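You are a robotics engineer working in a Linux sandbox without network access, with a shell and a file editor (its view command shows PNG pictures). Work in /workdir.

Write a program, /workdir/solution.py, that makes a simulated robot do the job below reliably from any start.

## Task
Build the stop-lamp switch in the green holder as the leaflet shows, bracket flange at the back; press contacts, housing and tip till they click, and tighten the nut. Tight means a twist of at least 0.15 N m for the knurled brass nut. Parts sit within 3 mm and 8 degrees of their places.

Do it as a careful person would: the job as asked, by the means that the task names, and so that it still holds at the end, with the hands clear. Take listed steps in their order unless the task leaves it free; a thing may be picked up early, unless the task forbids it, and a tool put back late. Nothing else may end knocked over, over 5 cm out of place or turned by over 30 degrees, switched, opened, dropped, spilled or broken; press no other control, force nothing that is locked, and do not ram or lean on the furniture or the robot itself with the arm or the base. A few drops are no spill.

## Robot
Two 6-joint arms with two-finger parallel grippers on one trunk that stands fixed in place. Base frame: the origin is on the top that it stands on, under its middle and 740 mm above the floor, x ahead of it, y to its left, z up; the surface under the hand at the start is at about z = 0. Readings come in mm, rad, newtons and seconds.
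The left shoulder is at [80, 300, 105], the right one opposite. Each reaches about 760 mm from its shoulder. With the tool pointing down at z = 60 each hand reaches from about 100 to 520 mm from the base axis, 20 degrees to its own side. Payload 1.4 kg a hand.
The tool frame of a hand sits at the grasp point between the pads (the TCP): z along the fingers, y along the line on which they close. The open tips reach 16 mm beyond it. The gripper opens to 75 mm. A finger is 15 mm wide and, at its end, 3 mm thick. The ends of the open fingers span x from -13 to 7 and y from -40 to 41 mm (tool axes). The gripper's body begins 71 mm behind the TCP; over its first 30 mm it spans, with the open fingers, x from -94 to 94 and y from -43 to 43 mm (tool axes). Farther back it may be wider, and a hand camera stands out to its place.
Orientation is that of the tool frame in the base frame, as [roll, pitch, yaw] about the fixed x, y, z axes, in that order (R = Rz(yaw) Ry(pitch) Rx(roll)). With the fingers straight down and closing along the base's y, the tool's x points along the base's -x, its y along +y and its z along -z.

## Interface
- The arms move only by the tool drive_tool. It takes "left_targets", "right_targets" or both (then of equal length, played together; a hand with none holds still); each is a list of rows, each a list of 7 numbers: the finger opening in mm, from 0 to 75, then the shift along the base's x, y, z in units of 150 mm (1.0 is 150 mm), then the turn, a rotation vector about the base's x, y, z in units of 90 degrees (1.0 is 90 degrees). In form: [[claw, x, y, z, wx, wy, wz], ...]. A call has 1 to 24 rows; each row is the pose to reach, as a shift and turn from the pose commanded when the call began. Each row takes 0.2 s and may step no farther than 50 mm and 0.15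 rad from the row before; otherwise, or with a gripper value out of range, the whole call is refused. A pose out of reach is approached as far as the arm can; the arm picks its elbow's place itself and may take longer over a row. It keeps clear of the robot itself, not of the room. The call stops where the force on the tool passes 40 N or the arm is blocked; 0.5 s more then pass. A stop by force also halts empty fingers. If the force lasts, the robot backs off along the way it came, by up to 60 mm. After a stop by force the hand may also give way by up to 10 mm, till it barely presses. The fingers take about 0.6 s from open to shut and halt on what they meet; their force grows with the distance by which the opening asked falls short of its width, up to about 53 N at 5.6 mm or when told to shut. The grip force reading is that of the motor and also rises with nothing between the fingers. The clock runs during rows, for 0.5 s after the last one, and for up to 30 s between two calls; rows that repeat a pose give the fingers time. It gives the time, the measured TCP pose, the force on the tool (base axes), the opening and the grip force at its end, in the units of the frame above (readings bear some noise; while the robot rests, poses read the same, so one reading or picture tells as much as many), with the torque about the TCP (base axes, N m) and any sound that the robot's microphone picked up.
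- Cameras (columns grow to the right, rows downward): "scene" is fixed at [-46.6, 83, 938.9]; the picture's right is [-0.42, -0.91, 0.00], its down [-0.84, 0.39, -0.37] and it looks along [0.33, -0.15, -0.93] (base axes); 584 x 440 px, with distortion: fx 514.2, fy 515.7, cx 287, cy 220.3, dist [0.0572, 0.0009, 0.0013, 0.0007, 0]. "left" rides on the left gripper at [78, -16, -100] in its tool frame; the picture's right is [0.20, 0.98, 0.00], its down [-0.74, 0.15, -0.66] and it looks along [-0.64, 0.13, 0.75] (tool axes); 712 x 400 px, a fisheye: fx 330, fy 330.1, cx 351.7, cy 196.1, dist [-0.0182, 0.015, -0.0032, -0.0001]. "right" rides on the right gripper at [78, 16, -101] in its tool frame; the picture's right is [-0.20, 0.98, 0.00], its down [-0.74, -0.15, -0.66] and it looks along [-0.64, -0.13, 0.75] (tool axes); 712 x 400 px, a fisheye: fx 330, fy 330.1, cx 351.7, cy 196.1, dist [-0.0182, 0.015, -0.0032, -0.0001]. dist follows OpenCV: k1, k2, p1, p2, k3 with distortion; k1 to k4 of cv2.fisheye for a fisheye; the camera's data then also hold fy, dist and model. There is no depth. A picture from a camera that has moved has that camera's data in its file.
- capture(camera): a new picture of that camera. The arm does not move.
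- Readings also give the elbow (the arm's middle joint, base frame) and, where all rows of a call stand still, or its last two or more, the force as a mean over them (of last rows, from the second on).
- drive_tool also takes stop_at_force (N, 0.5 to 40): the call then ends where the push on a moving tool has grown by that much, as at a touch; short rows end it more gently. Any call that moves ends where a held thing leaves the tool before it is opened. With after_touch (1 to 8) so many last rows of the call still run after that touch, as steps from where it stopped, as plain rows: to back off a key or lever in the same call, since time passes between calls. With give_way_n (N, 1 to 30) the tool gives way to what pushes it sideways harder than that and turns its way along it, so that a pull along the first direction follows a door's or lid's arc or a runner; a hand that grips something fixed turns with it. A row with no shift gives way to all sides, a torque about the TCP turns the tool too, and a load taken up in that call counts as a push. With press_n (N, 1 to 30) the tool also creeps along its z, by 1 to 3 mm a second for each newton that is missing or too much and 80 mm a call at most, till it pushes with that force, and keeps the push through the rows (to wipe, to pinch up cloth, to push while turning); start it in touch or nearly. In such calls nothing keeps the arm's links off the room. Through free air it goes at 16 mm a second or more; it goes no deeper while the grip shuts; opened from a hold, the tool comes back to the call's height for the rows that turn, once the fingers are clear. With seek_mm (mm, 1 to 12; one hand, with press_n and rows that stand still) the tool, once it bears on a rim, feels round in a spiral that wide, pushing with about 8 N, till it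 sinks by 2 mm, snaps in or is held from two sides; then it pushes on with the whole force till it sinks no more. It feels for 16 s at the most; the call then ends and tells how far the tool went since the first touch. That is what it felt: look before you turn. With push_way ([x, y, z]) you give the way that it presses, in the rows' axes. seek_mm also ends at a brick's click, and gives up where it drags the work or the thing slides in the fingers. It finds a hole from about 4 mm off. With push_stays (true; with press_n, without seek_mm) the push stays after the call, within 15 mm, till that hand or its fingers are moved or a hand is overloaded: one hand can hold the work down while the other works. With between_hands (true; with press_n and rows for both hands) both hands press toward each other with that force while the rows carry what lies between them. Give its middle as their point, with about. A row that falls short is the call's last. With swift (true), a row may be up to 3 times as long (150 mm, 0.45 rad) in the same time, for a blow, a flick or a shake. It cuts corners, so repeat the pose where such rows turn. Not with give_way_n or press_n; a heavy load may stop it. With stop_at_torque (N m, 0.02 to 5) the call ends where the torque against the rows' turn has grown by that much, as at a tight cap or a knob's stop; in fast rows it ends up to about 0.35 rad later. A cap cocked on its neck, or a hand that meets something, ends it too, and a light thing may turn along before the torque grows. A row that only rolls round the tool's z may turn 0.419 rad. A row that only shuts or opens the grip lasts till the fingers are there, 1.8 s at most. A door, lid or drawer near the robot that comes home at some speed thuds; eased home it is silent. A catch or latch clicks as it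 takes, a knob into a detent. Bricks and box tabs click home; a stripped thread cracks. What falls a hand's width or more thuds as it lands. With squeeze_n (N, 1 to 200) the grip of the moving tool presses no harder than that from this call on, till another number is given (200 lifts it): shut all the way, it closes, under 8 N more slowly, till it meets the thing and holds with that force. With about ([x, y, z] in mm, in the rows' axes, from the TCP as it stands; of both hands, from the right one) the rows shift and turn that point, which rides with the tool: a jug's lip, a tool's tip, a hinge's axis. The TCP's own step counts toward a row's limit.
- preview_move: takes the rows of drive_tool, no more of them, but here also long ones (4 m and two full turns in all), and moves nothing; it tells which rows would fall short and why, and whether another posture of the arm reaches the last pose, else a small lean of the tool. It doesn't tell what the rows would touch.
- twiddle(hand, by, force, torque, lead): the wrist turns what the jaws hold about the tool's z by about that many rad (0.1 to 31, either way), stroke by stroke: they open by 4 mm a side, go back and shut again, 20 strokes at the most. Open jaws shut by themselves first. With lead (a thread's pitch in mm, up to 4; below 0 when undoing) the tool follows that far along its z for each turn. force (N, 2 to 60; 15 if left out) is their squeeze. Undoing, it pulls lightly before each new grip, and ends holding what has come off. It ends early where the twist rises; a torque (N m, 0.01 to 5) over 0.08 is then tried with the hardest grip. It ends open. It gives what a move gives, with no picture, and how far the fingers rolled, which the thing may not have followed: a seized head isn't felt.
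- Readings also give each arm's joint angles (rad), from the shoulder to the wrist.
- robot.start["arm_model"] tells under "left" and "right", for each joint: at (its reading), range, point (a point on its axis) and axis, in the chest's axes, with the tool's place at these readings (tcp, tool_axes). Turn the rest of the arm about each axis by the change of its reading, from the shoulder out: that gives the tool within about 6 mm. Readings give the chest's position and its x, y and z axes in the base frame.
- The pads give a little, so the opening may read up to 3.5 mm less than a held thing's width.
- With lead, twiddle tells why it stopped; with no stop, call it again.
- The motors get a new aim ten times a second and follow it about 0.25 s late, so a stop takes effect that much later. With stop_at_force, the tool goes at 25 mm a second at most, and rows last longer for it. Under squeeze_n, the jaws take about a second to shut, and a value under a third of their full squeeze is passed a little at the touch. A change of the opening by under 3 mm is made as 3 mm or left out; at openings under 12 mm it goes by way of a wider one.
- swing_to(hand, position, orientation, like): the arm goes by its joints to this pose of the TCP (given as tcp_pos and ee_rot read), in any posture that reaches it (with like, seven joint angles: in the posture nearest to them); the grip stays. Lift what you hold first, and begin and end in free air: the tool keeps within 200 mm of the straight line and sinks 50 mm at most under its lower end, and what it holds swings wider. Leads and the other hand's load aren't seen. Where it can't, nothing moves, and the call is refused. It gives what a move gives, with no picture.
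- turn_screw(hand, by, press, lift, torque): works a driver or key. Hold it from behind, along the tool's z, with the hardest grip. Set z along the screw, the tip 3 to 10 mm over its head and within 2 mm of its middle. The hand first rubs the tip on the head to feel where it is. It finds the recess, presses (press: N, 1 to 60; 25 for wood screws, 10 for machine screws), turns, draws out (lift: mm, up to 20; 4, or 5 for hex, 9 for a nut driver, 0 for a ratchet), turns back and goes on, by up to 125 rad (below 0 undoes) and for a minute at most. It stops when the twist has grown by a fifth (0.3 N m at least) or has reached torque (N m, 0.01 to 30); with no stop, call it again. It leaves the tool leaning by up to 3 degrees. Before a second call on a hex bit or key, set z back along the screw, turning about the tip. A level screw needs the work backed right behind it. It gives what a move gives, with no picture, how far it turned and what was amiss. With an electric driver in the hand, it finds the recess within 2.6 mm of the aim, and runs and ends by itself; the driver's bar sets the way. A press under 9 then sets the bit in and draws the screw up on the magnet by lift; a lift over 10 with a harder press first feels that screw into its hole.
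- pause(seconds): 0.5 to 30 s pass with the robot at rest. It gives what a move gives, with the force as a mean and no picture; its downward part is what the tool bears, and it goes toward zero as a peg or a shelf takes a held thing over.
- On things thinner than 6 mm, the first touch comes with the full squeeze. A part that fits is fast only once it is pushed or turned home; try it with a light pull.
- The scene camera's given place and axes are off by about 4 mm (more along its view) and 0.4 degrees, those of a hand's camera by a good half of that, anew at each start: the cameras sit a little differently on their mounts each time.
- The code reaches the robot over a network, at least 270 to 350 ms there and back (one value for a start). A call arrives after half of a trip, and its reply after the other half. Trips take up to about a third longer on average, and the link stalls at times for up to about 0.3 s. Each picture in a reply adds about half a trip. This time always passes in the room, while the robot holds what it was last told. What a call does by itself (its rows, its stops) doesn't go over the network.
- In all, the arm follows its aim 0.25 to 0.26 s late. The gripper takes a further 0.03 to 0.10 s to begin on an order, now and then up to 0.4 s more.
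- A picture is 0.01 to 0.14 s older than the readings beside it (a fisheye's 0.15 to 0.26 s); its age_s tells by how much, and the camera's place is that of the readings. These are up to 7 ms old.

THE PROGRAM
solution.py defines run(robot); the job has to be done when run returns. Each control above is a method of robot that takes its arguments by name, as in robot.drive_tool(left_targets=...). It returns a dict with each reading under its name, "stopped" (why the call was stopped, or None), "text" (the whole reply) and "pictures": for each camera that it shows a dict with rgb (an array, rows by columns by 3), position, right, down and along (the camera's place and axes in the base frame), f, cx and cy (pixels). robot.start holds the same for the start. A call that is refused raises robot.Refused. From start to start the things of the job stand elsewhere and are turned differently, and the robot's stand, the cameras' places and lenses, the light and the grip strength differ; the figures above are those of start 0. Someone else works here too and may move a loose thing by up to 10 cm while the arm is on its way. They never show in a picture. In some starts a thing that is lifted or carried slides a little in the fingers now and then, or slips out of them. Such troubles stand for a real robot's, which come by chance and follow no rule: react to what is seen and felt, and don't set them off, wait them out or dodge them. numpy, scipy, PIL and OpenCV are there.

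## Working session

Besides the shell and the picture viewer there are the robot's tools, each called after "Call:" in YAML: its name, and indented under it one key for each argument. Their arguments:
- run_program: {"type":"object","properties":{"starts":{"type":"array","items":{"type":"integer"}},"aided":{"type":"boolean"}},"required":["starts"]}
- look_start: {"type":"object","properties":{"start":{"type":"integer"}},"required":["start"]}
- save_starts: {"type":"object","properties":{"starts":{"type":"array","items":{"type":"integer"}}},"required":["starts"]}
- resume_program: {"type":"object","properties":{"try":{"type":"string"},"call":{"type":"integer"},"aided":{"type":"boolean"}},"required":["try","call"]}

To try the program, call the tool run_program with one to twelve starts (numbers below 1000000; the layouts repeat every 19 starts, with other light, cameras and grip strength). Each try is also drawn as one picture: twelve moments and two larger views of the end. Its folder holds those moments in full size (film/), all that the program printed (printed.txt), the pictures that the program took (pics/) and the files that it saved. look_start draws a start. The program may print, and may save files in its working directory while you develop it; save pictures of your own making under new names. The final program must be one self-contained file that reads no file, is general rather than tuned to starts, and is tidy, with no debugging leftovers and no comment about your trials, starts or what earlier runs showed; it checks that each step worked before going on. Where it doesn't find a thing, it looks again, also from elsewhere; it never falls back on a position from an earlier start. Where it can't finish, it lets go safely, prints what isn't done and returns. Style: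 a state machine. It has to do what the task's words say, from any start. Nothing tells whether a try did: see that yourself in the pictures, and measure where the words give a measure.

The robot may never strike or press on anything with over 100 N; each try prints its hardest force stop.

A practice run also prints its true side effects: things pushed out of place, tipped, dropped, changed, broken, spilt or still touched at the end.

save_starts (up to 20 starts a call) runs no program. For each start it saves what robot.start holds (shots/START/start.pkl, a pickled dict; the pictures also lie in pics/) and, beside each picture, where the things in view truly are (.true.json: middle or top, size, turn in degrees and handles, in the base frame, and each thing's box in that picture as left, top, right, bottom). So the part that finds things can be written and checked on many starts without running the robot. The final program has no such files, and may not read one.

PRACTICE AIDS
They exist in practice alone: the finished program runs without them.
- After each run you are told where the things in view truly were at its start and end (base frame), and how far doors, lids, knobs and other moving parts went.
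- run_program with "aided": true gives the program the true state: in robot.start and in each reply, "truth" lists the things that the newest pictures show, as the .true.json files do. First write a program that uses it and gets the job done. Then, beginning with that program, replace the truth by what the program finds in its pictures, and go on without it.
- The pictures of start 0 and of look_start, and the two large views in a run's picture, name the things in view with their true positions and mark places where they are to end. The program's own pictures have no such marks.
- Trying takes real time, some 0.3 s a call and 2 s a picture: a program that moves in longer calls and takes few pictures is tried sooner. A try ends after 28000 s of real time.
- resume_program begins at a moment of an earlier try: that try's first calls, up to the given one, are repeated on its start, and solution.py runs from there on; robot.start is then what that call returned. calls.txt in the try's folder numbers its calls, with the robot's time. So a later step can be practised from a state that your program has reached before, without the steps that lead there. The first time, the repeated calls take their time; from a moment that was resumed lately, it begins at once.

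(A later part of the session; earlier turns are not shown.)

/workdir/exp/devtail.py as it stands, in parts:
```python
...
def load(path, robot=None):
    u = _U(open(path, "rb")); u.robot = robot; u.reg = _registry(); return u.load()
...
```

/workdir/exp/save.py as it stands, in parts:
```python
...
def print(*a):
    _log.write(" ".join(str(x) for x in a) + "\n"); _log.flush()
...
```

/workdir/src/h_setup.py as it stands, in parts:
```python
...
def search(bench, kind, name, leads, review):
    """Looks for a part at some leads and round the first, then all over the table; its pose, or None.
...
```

```bash
cd /workdir; cat src/f_find.py | sed -n 1,135p; ls runs/034_start70/pics | head -3
```

```text
# ---------------------------------------------------------------------------- finding things

def lying_flat(shift, yaw):
    """Firmness of a pose that may slide and turn on the table."""
    return stiffness([shift, shift, 0.05], [0.001, 0.001, yaw])


def blobs(view, tint, height, smallest, largest):
    """Places of the patches of a colour whose area, in mm^2 at that height, is in a range."""
    mask = np.uint8(view.tint(tint) > 0.5)
    _, _, stats, centres = cv2.connectedComponentsWithStats(mask)
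    found = []
    for area, pixel in zip(stats[1:, 4], centres[1:]):
        if area >= 3 and view.ray(pixel)[2] < -0.35:
            point = view.at_height(pixel, height)
            if smallest <= area * (norm(point - view.eye) / view.focal[0]) ** 2 <= largest:
                found.append(point)
    return found


def holder_candidates(view):
    """Poses of the holder that the scene picture allows, the likeliest first."""
    fits = []
    for point in blobs(view, "green", 20, 400, 4500):
        if not 120 < point[0] < 520 or abs(point[1]) > 450:
            continue
        place = pose(point * [1, 1, 0])
        pixel = view.project(place[:3, 3])
        search = Search(view, pixel, 12, span_in(view, HOLDER, place))
        tries = [(*search.peak(search.edge_scores(HOLDER, place @ spun(Z, yaw))), yaw)
                 for yaw in np.arange(-45, 46, 5) * DEG]
        score, shift, yaw = max(tries, key=lambda t: t[0])
        start = pose(view.at_height(pixel + shift, 0), turn(Z * yaw))
        fit = fit_thing([view], HOLDER, start, lying_flat(5, 0.1), reaches=NARROW)
        fits.append((score + fit.agreement, fit.pose))
    return sorted(fits, key=lambda f: -f[0])


def register(bench, view, names=("holder", "rack", "stand"), rough=False):
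    """Fits a hand camera's pose to the fixtures in its picture; False if they don't show."""
    others = [thing for name, thing in bench.things.items() if name not in names] + bench.loads()
    fixtures = [bench.things[name] for name in names if name in bench.things]
    counts = [len(view.seen_edges(*thing, others)[0]) * (norm(thing[1][:3, 3] - view.eye) < 330)
              for thing in fixtures]
    if sum(counts) < 70 and not rough:
        return False
    clearest = fixtures[int(np.argmax(counts))]
    fixtures = [thing for thing, count in zip(fixtures, counts) if count or rough]
    prior, fits = view.pose, []
    for depth, radius in ((0, 56), (-7, 56), (7, 56)) if rough else ((0, 0), (0, 16), (-3, 16), (3, 16)):
        view.pose = shifted(prior, depth * unit(clearest[1][:3, 3] - prior[:3, 3]))
        if radius:
            aim_camera(view, *clearest, radius, np.arange(-8, 9, 2) * DEG if rough else (0,))
        firmness = stiffness(12, 0.06) if rough else stiffness(2, 0.01)
        fits.append(fit_camera(view, fixtures, firmness, others, prior=None if rough else prior))
        if fits[-1].agreement > 0.78:
            break
    fit = max(fits, key=lambda f: f.agreement)
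    view.registered = fit.agreement > 0.55 and fit.count > 70
    view.pose = fit.pose if view.registered else prior
    if fit.agreement < 0.72 or norm(gap(fit.pose, prior)[:3]) > 2.2: note("register", view.arm.side, len(fits), round(fit.agreement, 2), fit.count, show(gap(fit.pose, prior)))  # dev
    if view.registered:
        view.arm.learn(view, fit.information)
    return view.registered


def colour_of(bench, view, kind, name):
    """Where a picture has the kind's colour, where it is open, and where known things have it too."""
    known = [thing for key, thing in bench.things.items() if key != name]
    trunk = cv2.dilate(view.mask([thing for thing in known if thing[0] in (MAST, FOOT)]), np.ones((11, 11), np.uint8))
    opened = np.float32(1 - (cv2.dilate(view.mask(view.hands()) | trunk, np.ones((7, 7), np.uint8)) | view.blind))
    alike = view.mask(known, tint=kind.tint)
    if kind.tint == "white":
        alike |= view.mask(known, tint="grey")
    alike = np.float32(cv2.dilate(alike, np.ones((3, 3), np.uint8)))
    return view.tint(kind.tint) * opened * (1 - alike), opened, alike


def seeds(bench, view, kind, name):
    """Places, at the height of the kind's middle, where a picture shows a patch that may be it."""
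    colour = colour_of(bench, view, kind, name)[0]
    mask = cv2.morphologyEx(np.uint8(colour > 0.45), cv2.MORPH_CLOSE, np.ones((3, 3), np.uint8))
    _, _, stats, centres = cv2.connectedComponentsWithStats(mask)
    height, found = carry(kind.rests[0], kind.centre)[2], []
    for area, pixel in zip(stats[1:, 4], centres[1:]):
        if area < 6 or view.ray(pixel)[2] > -0.5:
            continue
        point = view.at_height(pixel, height)
        share = area / (view.scale_at(point) * kind.size) ** 2
        near = 10 < point[0] < bench.holder[0, 3] + 230 and -420 < point[1] - bench.holder[1, 3] < 350
        if 0.035 < share < 1.6 and near and not bench.floor.beyond[bench.floor.cell(point)]:
            found.append(point)
    return found


def view_merit(view, kind, point):
    """How well a picture shows a thing at a place: large, from above and uncovered."""
    ring = point + kind.size / 2 * np.array([[0, 0, 0], [1, 0, 0], [-1, 0, 0], [0, 1, 0], [0, -1, 0]])
    free = view.shows(view.project(ring), 6) & ~view.hidden(ring, (), 2)
    steep = -unit(point - view.eye)[2]
    return view.scale_at(point) * free[0] * free.mean() ** 3 * min(1, 1.4 * steep) ** 2


class Finder:
    """Tries poses of one thing on the part of a picture around a point."""

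    def __init__(self, bench, view, kind, name, point, radius):
        self.bench, self.view, self.kind, self.name = bench, view, kind, name
        self.pixel, scale = view.project(point), view.scale_at(point)
        self.search = Search(view, self.pixel, radius * scale + 2, 0.75 * kind.size * scale + 12)
        colour, opened, self.alike = colour_of(bench, view, kind, name)
        self.colour, self.opened = self.search.cut(colour), self.search.cut(opened * (1 - self.alike))
        self.others = bench.near(point, 90, skip=(name,))

    def fill(self, place):
        return self.search.fill_scores(self.kind.shape, place, self.kind.tint, self.colour, self.opened)

    def slide(self, place):
        """The best score of a pose slid over its level, and that pose."""
        score, shift = self.search.peak(self.search.edge_scores(self.kind.shape, place) + 0.6 * self.fill(place))
        middle = carry(place, self.kind.centre)
        return score, shifted(place, self.view.at_height(self.view.project(middle) + shift, middle[2]) - middle)

    def judge(self, place):
        """Fits a pose to the edges; its score from 0 to 1 and the fitted pose."""
        firmness = stiffness([3, 3, 0.03], self.kind.play(place, 0.001), pivot=place[:3, :3] @ self.kind.centre)
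        place = fit_thing([self.view], self.kind.shape, place, firmness, self.others, (4, 3, 2.2, 1.6, 1.6)).pose
        return self.score(place), place

    def score(self, place):
        """How well a pose explains the picture, from 0 to 1."""
        middle = carry(place, self.kind.centre)
        shift = np.round(self.view.project(middle) - self.pixel).astype(int).clip(-self.search.radius, self.search.radius)
000_left.json
000_left.png
000_right.json
```

```bash
cd /workdir && grep -n "== .* tip" runs/034_start80/log.txt | head -12 | cut -c1-80; a=$(grep "== align tip" runs/034_start80/log.txt | head -1 | tr -d '[]' | cut -d' ' -f1); awk -F'[][]' -v a=$a '$2>=a && $2<=a+40' runs/034_start80/log.txt | grep -v EXTRA | cut -c1-170 | head -60
```

```text
656:[1134] == find tip t=2064 cpu=229 mem=285
674:[1162] == insert tip t=2114 cpu=232 mem=285
695:[1193] == recover tip t=2163 cpu=234 mem=285
696:[1195] == audit tip t=2167 cpu=234 mem=285
700:[1200] == find tip t=2180 cpu=235 mem=285
750:[1284] == recover tip t=2356 cpu=251 mem=285
751:[1286] == audit tip t=2374 cpu=251 mem=285
754:[1291] == find tip t=2385 cpu=252 mem=285
804:[1372] == give_up tip t=2547 cpu=265 mem=285
805:[1372] == park tip t=2547 cpu=265 mem=285
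[2] right mount 0.68 [ 76.38  16.18 -99.  ]
[4] left mount 0.67 [ 77.09 -13.78 -97.75]
[7] register left 1 0.82 662 (-8.4 -15.6 -5.5 | -1.3 -4.4 0.2)
[13] register left 3 0.77 659 (-3.3 -0.4 -0.1 | 0.0 -0.2 0.2)
[17] register left 2 0.8 622 (2.2 0.8 -0.2 | 0.4 -0.2 0.3)
[19] register left 2 0.85 662 (1.7 1.0 -2.1 | 0.2 -0.3 0.1)
[36] register right 1 0.8 620 (12.4 -6.8 5.3 | -5.1 2.1 0.5)
[38] register right 1 0.91 635 (2.6 0.9 0.8 | 0.1 1.2 0.4)
[40] register right 1 0.9 571 (3.3 -2.5 -2.0 | -0.1 0.7 -0.1)
```

```bash
cd /workdir && sed -n 650,699p runs/034_start80/log.txt | cut -c1-200; ls runs/034_start80/snap/*tip*.jpg | head -12
```

```text
[1122] tighten 2 0.07 [-0.1] (-0.5 -5.9 2.0 | -1.3 0.1 0.6)
[1123] tighten 4 0.07 [-0.01] (-1.2 -6.2 1.7 | -1.2 0.3 1.0)
[1124] tighten 6 0.07 [0.05] (-1.5 -5.9 1.9 | -1.4 0.6 1.4)
[1125] tighten 8 0.07 [0.13] (-2.1 -5.6 1.9 | -1.4 0.6 1.9)
[1126] tighten 10 0.07 [0.21] (-1.7 -5.6 1.9 | -1.2 0.9 2.3)
[1131] tighten 12 0.07 [0.3  0.25 0.29 0.31 0.27] (-1.7 -5.5 2.3 | -1.2 1.0 2.6)
[1134] == find tip t=2064 cpu=229 mem=285
[1134] way 0.4 2722 3 {right <57.4 87.2 0.0 t0 y75> c0.4 lean0 cl75 w13 o22 d0.0 tip[ 0.  -0.8  3. ]} {right <0.7 0.5 81.4 t0 y15> c0.0 lean0 cl15 w13 o18 d0.0 tip[ 0.  -0.8  3. ]}
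[1136] sight 0.84 [0, -9] True (-0.3 0.0 -0.1 | -0.1 -0.2 -0.0)
[1137] take 13.6 (-0.5 -0.7 0.1 | -0.2 -0.1 0.2)
[1138] register right 4 0.69 686 (0.8 -0.4 -0.1 | -0.0 -0.2 0.1)
[1138] sight 0.8 [0, -7] True (0.1 -0.0 -0.0 | 0.0 -0.0 0.0)
[1141] take 1.0 (0.4 0.7 -0.3 | 0.2 -0.4 -0.0)
[1142] register right 4 0.62 648 (-1.0 0.0 1.1 | 0.1 0.1 0.2)
[1142] sight 0.79 [0, -8] True (0.1 0.0 -0.0 | -0.0 -0.0 0.0)
[1144] take 0.0 (0.7 0.1 -1.8 | -0.1 0.0 -0.2)
[1154] shut 12.0 13.2 35.5
[1156] weigh 1 0.79 1.0 39 (1.1 -0.1 0.7 | -0.3 0.4 -0.0) 12.0
[1156] carry {right <0.7 0.5 81.4 t0 y15> c0.0 lean0 cl15 w13 o18 d0.0 tip[ 0.  -0.8  3. ]}
[1160] register right 4 0.69 423 (-0.6 0.3 -0.3 | -0.0 -0.1 -0.2)
[1161] register left 4 0.51 502 (-0.0 -0.1 -0.8 | 0.1 -0.2 -0.2)
[1161] host plunger 0.05 30 (-0.1 -0.0 0.0 | 0.0 -0.1 -0.0)
[1161] weigh 1 0.79 1.0 39 (0.1 0.1 0.1 | -0.4 0.8 0.0) 12.0
[1162] moves 97:2.6,0.1,-0.2
[1162] == insert tip t=2114 cpu=232 mem=285
[1164] moves 92:-0.4,0.3,1.1
[1164] register right 4 0.71 416 (0.9 -0.9 -1.1 | -0.3 -0.1 -0.1)
[1165] register left 4 0.51 502 (0.2 -0.5 -0.4 | 0.0 -0.2 -0.2)
[1165] host plunger 0.05 12 (-0.0 -0.0 0.0 | 0.0 -0.0 -0.0)
[1165] weigh 1 0.82 1.0 37 (0.0 0.0 0.1 | -0.5 0.2 -0.0) 12.0
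[1176] moves 91:0.2,0.0,-1.0 90:-0.2,0.0,-1.3 89:-0.2,0.6,0.1 89:0.6,-0.3,0.5 88:1.2,0.1,1.0 87:0.9,-0.8,1.0 86:0.5,-1.0,-2.0 84:0.8,-0.7,-1.9 82:0.5,-0.7,-1.6 81:0.0,-0.9,-1.6 79:0.6,-0.4,-1.2
[1176] sunk to (0.6 -0.4 -3.7 | 0.0 -0.2 -0.3)
[1177] press 4 [-2.3 -1.   0.4] (1.5 -2.4 -5.6 | -0.6 -0.2 -0.3)
[1178] press 8 [-0.1 -0.3  0.8] (1.2 -4.7 -8.0 | -1.2 -0.1 -0.3)
[1179] press 12 [0.4 0.5 1.2] (-0.9 -7.9 -12.6 | -2.1 0.2 -0.3)
[1180] press 16 [-0.1  0.4  1.5] (0.3 -9.7 -19.4 | -2.7 0.0 -0.3)
[1181] press 20 [-3.  -0.8 -0.9] (-0.2 -11.2 -23.3 | -3.0 0.3 -0.4)
[1182] press 24 [-1.5 -0.6  0.1] (1.0 -12.3 -24.1 | -3.5 0.0 -0.3)
[1183] press 28 [-2.1 -1.5 -0.4] (-0.3 -14.4 -26.5 | -4.1 0.0 -0.3)
[1188] register left 4 0.49 502 (0.4 -0.3 -0.4 | -0.1 -0.3 -0.1)
[1188] check tip 0.12 0.0 77 (0.1 -0.2 0.5 | 0.0 0.3 -0.0) <0.6 0.3 81.8 t0 y-0>
[1188] check tip 0.11 0.0 77 (0.0 1.0 3.0 | 0.2 0.2 0.0) <0.6 1.4 84.3 t0 y-0>
[1193] check tip 0.35 0.0 140 (-1.2 0.2 -1.5 | -0.3 -0.3 0.0) <-0.6 0.7 79.9 t0 y-0>
[1193] check tip 0.22 0.0 132 (0.2 0.1 5.8 | -0.4 -0.6 0.0) <0.8 0.5 87.2 t1 y-0>
[1193] TROUBLE check it doesn't sit in its place
[1193] == recover tip t=2163 cpu=234 mem=285
[1195] == audit tip t=2167 cpu=234 mem=285
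[1200] register right 4 0.71 879 (-1.7 0.1 -0.7 | -0.2 -0.3 0.1)
[1200] check tip 0.28 0.0 155 (-2.2 0.3 -4.1 | -0.8 -1.8 0.0) <-1.6 0.8 77.2 t2 y-0>
[1200] check tip 0.26 0.0 154 (-1.4 -1.5 4.6 | 1.1 -0.3 0.0) <-0.8 -1.0 86.0 t1 y-0>
runs/034_start80/snap/1136_tip_take.jpg
runs/034_start80/snap/1138_tip_take.jpg
runs/034_start80/snap/1142_tip_take.jpg
runs/034_start80/snap/1156_tip_grasp.jpg
runs/034_start80/snap/1161_tip_align.jpg
runs/034_start80/snap/1165_tip_insert.jpg
runs/034_start80/snap/1188_tip_check.jpg
runs/034_start80/snap/1193_tip_check.jpg
runs/034_start80/snap/1200_tip_audit.jpg
runs/034_start80/snap/1291_tip_audit.jpg
```

```bash
cd /workdir && ls runs/034_start70/pics | head -20 | tr '\n' ' '; python3 - <<'EOF'
import cv2,glob,numpy as np
f=sorted(glob.glob('/workdir/runs/034_start70/pics/*scene.png'))
a=cv2.imread(f[1]); g=sorted(glob.glob('/workdir/runs/034_start58/pics/*scene.png')); b=cv2.imread(g[1])
cv2.imwrite('/workdir/v/a.png',np.hstack([cv2.resize(x[60:330,120:480],None,fx=2.1,fy=2.1,interpolation=cv2.INTER_CUBIC) for x in (a,b)]))
EOF
grep -n "def tint" -A48 src/b_vision.py
```

```text
000_left.json 000_left.png 000_right.json 000_right.png 000_scene.json 000_scene.png 002_right.json 002_right.png 005_left.json 005_left.png 006_scene.json 006_scene.png 009_scene.json 009_scene.png 012_scene.json 012_scene.png 015_scene.json 015_scene.png 018_scene.json 018_scene.png 9:def tint_maps(rgb):
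10-    """For each colour of the bench, how surely each pixel has it."""
11-    logs = np.log(rgb + 4)
12-    red, blue = logs[..., 0] - logs[..., 1], logs[..., 2] - logs[..., 1]
13-    table = band(red, -0.9, -0.36, 0.08) * band(blue, 0.06, 0.34, 0.06) * band(logs[..., 1], 3.5, 9, 0.3)
14-    level = np.median(logs[..., 1][table > 0.5]) if (table > 0.5).any() else 4.9
15-    bright = logs.max(axis=2) - level
16-    plain = band(red, -0.33, 0.25, 0.1) * band(blue, -0.28, 0.28, 0.1)
17-    maps = {"table": table,
18-            "green": band(red, -2, -0.2, 0.1) * band(blue, -2, -0.08, 0.1),
19-            "blue": band(blue, 0.42, 9, 0.1) * band(bright, -1.5, 9, 0.3),
20-            "yellow": band(red, -0.14, 0.55, 0.1) * band(blue, -9, -0.2, 0.1) * band(bright, -1.7, 9, 0.3),
21-            "red": band(red, 0.55, 9, 0.15),
22-            "white": plain * band(bright, -0.45, 9, 0.3),
23-            "grey": plain * band(bright, -1.1, 9, 0.3),
24-            "dark": np.maximum(band(red, -0.7, 0.3, 0.1) * band(blue, -0.25, 0.4, 0.1), bright < -1.6)
25-            * band(bright, -9, -0.75, 0.5)}
26-    return {name: np.uint8(255 * image) for name, image in maps.items()}
27-
28-
29-@functools.lru_cache(maxsize=4)
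30-def smoothed(view):
31-    return cv2.GaussianBlur(view.rgb.astype(np.float32), (0, 0), 0.6)
32-
33-
34-class View:
35-    """One picture with its lens, its camera's pose and the things that may hide others."""
36-
37-    def __init__(self, picture):
38-        self.rgb = np.ascontiguousarray(picture["rgb"])
39-        self.focal = np.array([picture["f"], picture.get("fy", picture["f"])])
40-        self.middle = np.array([picture["cx"], picture["cy"]])
41-        self.dist = np.asarray(picture.get("dist", np.zeros(5)), float)
42-        self.fisheye = picture.get("model") == "fisheye"
43-        axes = np.array([picture[key] for key in ("right", "down", "along")], float).T
44-        self.pose = pose(picture["position"], Rotation.from_matrix(axes).as_matrix())
45-        dark = (smoothed(self).max(axis=2) < 14).astype(np.uint8)
46-        rows, columns = np.indices(dark.shape)
47-        outer = np.hypot(columns - self.middle[0], rows - self.middle[1]) > 0.95 * self.focal[0]
48-        self.blind = cv2.dilate(dark * outer, np.ones((9, 9), np.uint8))
49-        self.hand, self.other_hands = [], []
50-        self.arm, self.joints, self.registered = None, None, False
51-        self.tints = tint_maps(smoothed(self))
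52-
53:    def tint(self, name):
54-        return self.tints[name] / np.float32(255)
55-
56-    @property
57-    def eye(self):
58-        return self.pose[:3, 3]
59-
60-    def project(self, points):
61-        local = (np.asarray(points, float) - self.eye) @ self.pose[:3, :3]
62-        x, y, z = local[..., 0], local[..., 1], local[..., 2]
63-        k = self.dist
64-        if self.fisheye:
65-            radius = np.hypot(x, y) + 1e-9
66-            angle = np.arctan2(radius, z).clip(None, 1.6)
67-            s = angle * angle
68-            gain = angle * (1 + s * (k[0] + s * (k[1] + s * (k[2] + s * k[3])))) / radius
69-            a, b = gain * x, gain * y
70-        else:
71-            x, y = x / np.maximum(z, 1), y / np.maximum(z, 1)
72-            s = x * x + y * y
73-            gain = 1 + s * (k[0] + s * (k[1] + s * k[4]))
74-            a = x * gain + 2 * k[2] * x * y + k[3] * (s + 2 * x * x)
75-            b = y * gain + k[2] * (s + 2 * y * y) + 2 * k[3] * x * y
76-        return np.stack([a, b], axis=-1) * self.focal + self.middle
77-
78-    def ray(self, pixel):
79-        lens = np.array([[self.focal[0], 0, self.middle[0]], [0, self.focal[1], self.middle[1]],
80-                         [0, 0, 1]])
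81-        pixels = np.asarray(pixel, float).reshape(-1, 1, 2)
82-        undo = cv2.fisheye.undistortPoints if self.fisheye else cv2.undistortPoints
83-        flat = undo(pixels, lens, self.dist).reshape(-1, 2)
84-        rays = unit(np.c_[flat, np.ones(len(flat))]) @ self.pose[:3, :3].T
85-        return rays.reshape(np.shape(pixel)[:-1] + (3,))
86-
87-    def at_height(self, pixel, height):
88-        ray = self.ray(pixel)
89-        return self.eye + ray * ((height - self.eye[2]) / ray[..., 2:])
90-
91-    def at_depth(self, pixel, point):
92-        return self.eye + self.ray(pixel) * norm(point - self.eye)
93-
94-    def shows(self, pixels, margin=4):
95-        rows, columns = self.blind.shape
96-        inside = ((pixels > margin) & (pixels < [columns - 1 - margin, rows - 1 - margin])).all(-1)
97-        cells = np.where(inside[..., None], pixels, 0).round().astype(int)
98-        return inside & (self.blind[cells[..., 1], cells[..., 0]] == 0)
99-
100-    def hidden(self, points, others, grow=0.8):
101-        """Which points the hands or the other things cover."""
```

View /workdir/v/a.png

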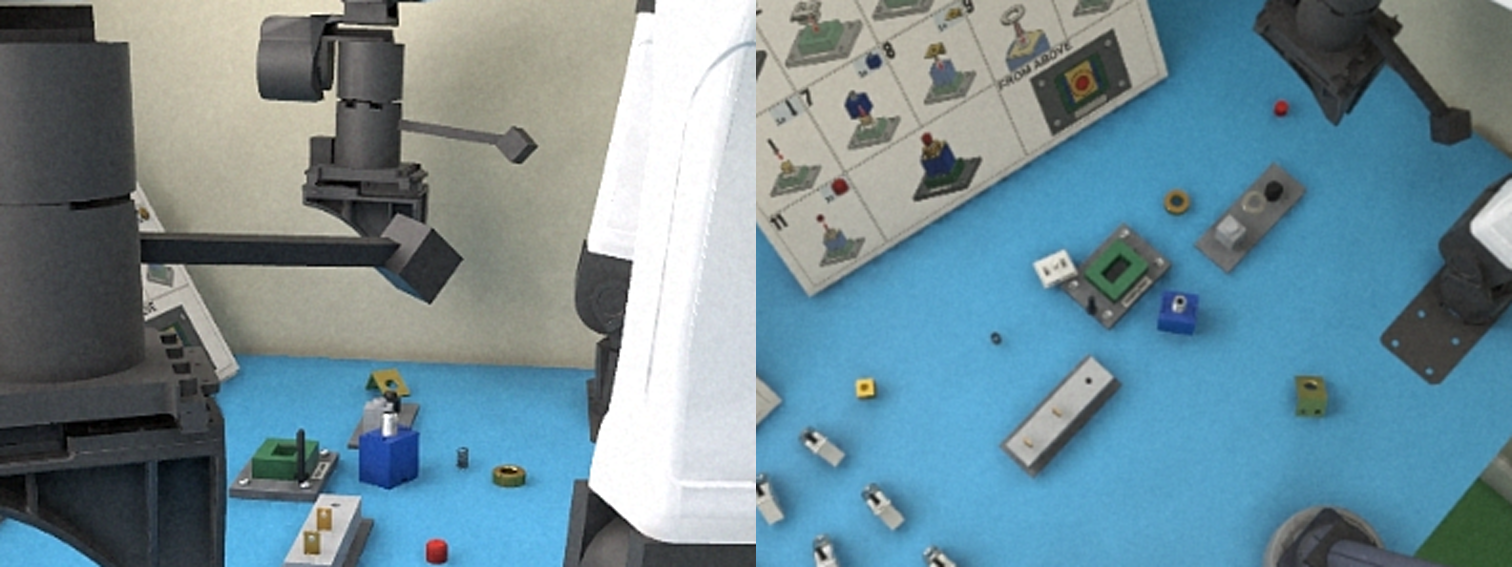

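```bash
cd /workdir && python3 - <<'E'
import glob,json,re
rows={}
for f in glob.glob('runs/*/pics/000_scene.json')+glob.glob('shots/*/pics/*scene.json'):
    if 'true' in f: continue
    m=re.search(r'start(\d+)',f) or re.search(r'shots/(\d+)',f)
    n=int(m.group(1))
    d=json.load(open(f))
    rows[n]=d
for n in sorted(rows):
    d=rows[n]
    print(n,n%19,[round(x) for x in d['position']],[round(x,2) for x in d['along']],round(d.get('f',d.get('fx',0))))
E
```

```text
0 0 [-47, 83, 939] [0.33, -0.15, -0.93] 514
1 1 [-58, 429, 788] [0.39, -0.54, -0.75] 592
2 2 [52, 64, 971] [0.23, -0.03, -0.97] 542
3 3 [-61, -88, 998] [0.28, 0.05, -0.96] 519
4 4 [13, 56, 986] [0.24, -0.15, -0.96] 492
5 5 [76, 113, 1020] [0.17, -0.12, -0.98] 533
6 6 [-79, 79, 1043] [0.25, -0.06, -0.97] 444
7 7 [-77, -98, 1026] [0.33, 0.05, -0.94] 592
8 8 [-5, -30, 958] [0.29, -0.03, -0.96] 546
9 9 [-10, 161, 994] [0.22, -0.24, -0.94] 501
10 10 [-95, -18, 1353] [0.22, 0.01, -0.98] 592
11 11 [-32, 170, 957] [0.3, -0.25, -0.92] 530
12 12 [-207, 439, 768] [0.47, -0.61, -0.64] 592
13 13 [-65, 539, 692] [0.42, -0.67, -0.62] 592
14 14 [-16, 213, 959] [0.3, -0.33, -0.9] 590
15 15 [-110, 46, 963] [0.36, -0.13, -0.93] 592
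16 16 [25, -2, 1001] [0.23, -0.05, -0.97] 553
17 17 [-4, 249, 1009] [0.19, -0.27, -0.94] 515
18 18 [-77, 138, 961] [0.27, -0.26, -0.93] 592
20 1 [47, 139, 954] [0.25, -0.11, -0.96] 511
21 2 [59, 204, 945] [0.23, -0.3, -0.93] 499
22 3 [-34, -27, 1009] [0.25, 0.01, -0.97] 548
23 4 [-10, 445, 814] [0.26, -0.61, -0.75] 592
24 5 [63, 102, 1019] [0.18, -0.11, -0.98] 528
25 6 [-164, 80, 1018] [0.32, -0.12, -0.94] 466
26 7 [-459, 540, 487] [0.76, -0.55, -0.33] 592
27 8 [-22, -48, 952] [0.3, -0.01, -0.95] 569
28 9 [34, 142, 1008] [0.17, -0.22, -0.96] 511
29 10 [-192, -70, 1323] [0.29, 0.03, -0.96] 592
30 11 [-218, 364, 797] [0.53, -0.47, -0.71] 592
31 12 [0, 51, 1016] [0.24, -0.1, -0.96] 565
32 13 [51, 9, 977] [0.22, -0.01, -0.97] 564
33 14 [-54, 10, 976] [0.32, -0.03, -0.95] 523
34 15 [-26, 379, 876] [0.28, -0.54, -0.79] 592
35 16 [-42, 51, 980] [0.32, -0.11, -0.94] 554
36 17 [-451, 931, 1368] [0.41, -0.55, -0.73] 592
37 18 [3, 202, 968] [0.24, -0.34, -0.91] 546
38 0 [-91, -14, 631] [0.53, -0.11, -0.84] 292
39 1 [96, 251, 934] [0.19, -0.31, -0.93] 537
40 2 [-48, 10, 942] [0.36, -0.01, -0.93] 592
41 3 [-128, -61, 974] [0.36, 0.04, -0.93] 546
42 4 [42, 125, 981] [0.21, -0.22, -0.95] 499
43 5 [79, 471, 860] [0.19, -0.58, -0.79] 521
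44 6 [-49, 298, 996] [0.24, -0.42, -0.88] 590
45 7 [-83, 16, 1029] [0.33, -0.01, -0.94] 592
46 8 [-47, 45, 941] [0.34, -0.12, -0.93] 513
47 9 [63, 50, 1023] [0.15, -0.12, -0.98] 476
48 10 [-212, -140, 1310] [0.31, 0.07, -0.95] 592
49 11 [22, 72, 986] [0.25, -0.02, -0.97] 420
50 12 [-57, 147, 983] [0.29, -0.3, -0.91] 592
51 13 [-54, -15, 946] [0.35, 0.0, -0.94] 592
52 14 [48, 29, 1003] [0.21, -0.05, -0.98] 495
53 15 [-30, 60, 990] [0.28, -0.06, -0.96] 592
54 16 [-4, 62, 990] [0.28, -0.11, -0.95] 543
55 17 [-32, 15, 1050] [0.17, 0.04, -0.98] 492
56 18 [-5, 150, 980] [0.21, -0.26, -0.94] 592
57 0 [85, 144, 966] [0.18, -0.22, -0.96] 531
58 1 [87, 194, 950] [0.21, -0.22, -0.95] 500
61 4 [32, 169, 967] [0.19, -0.31, -0.93] 524
63 6 [-76, 83, 1043] [0.25, -0.06, -0.97] 442
66 9 [29, 75, 1015] [0.19, -0.15, -0.97] 484
70 13 [126, 774, 317] [0.16, -0.96, -0.23] 592
72 15 [-208, 512, 656] [0.58, -0.61, -0.55] 592
74 17 [-59, 56, 1041] [0.22, 0.01, -0.98] 449
76 0 [18, -35, 967] [0.26, -0.02, -0.96] 577
80 4 [-60, 411, 819] [0.32, -0.58, -0.75] 592
85 9 [-61, 36, 994] [0.3, -0.1, -0.95] 496
```

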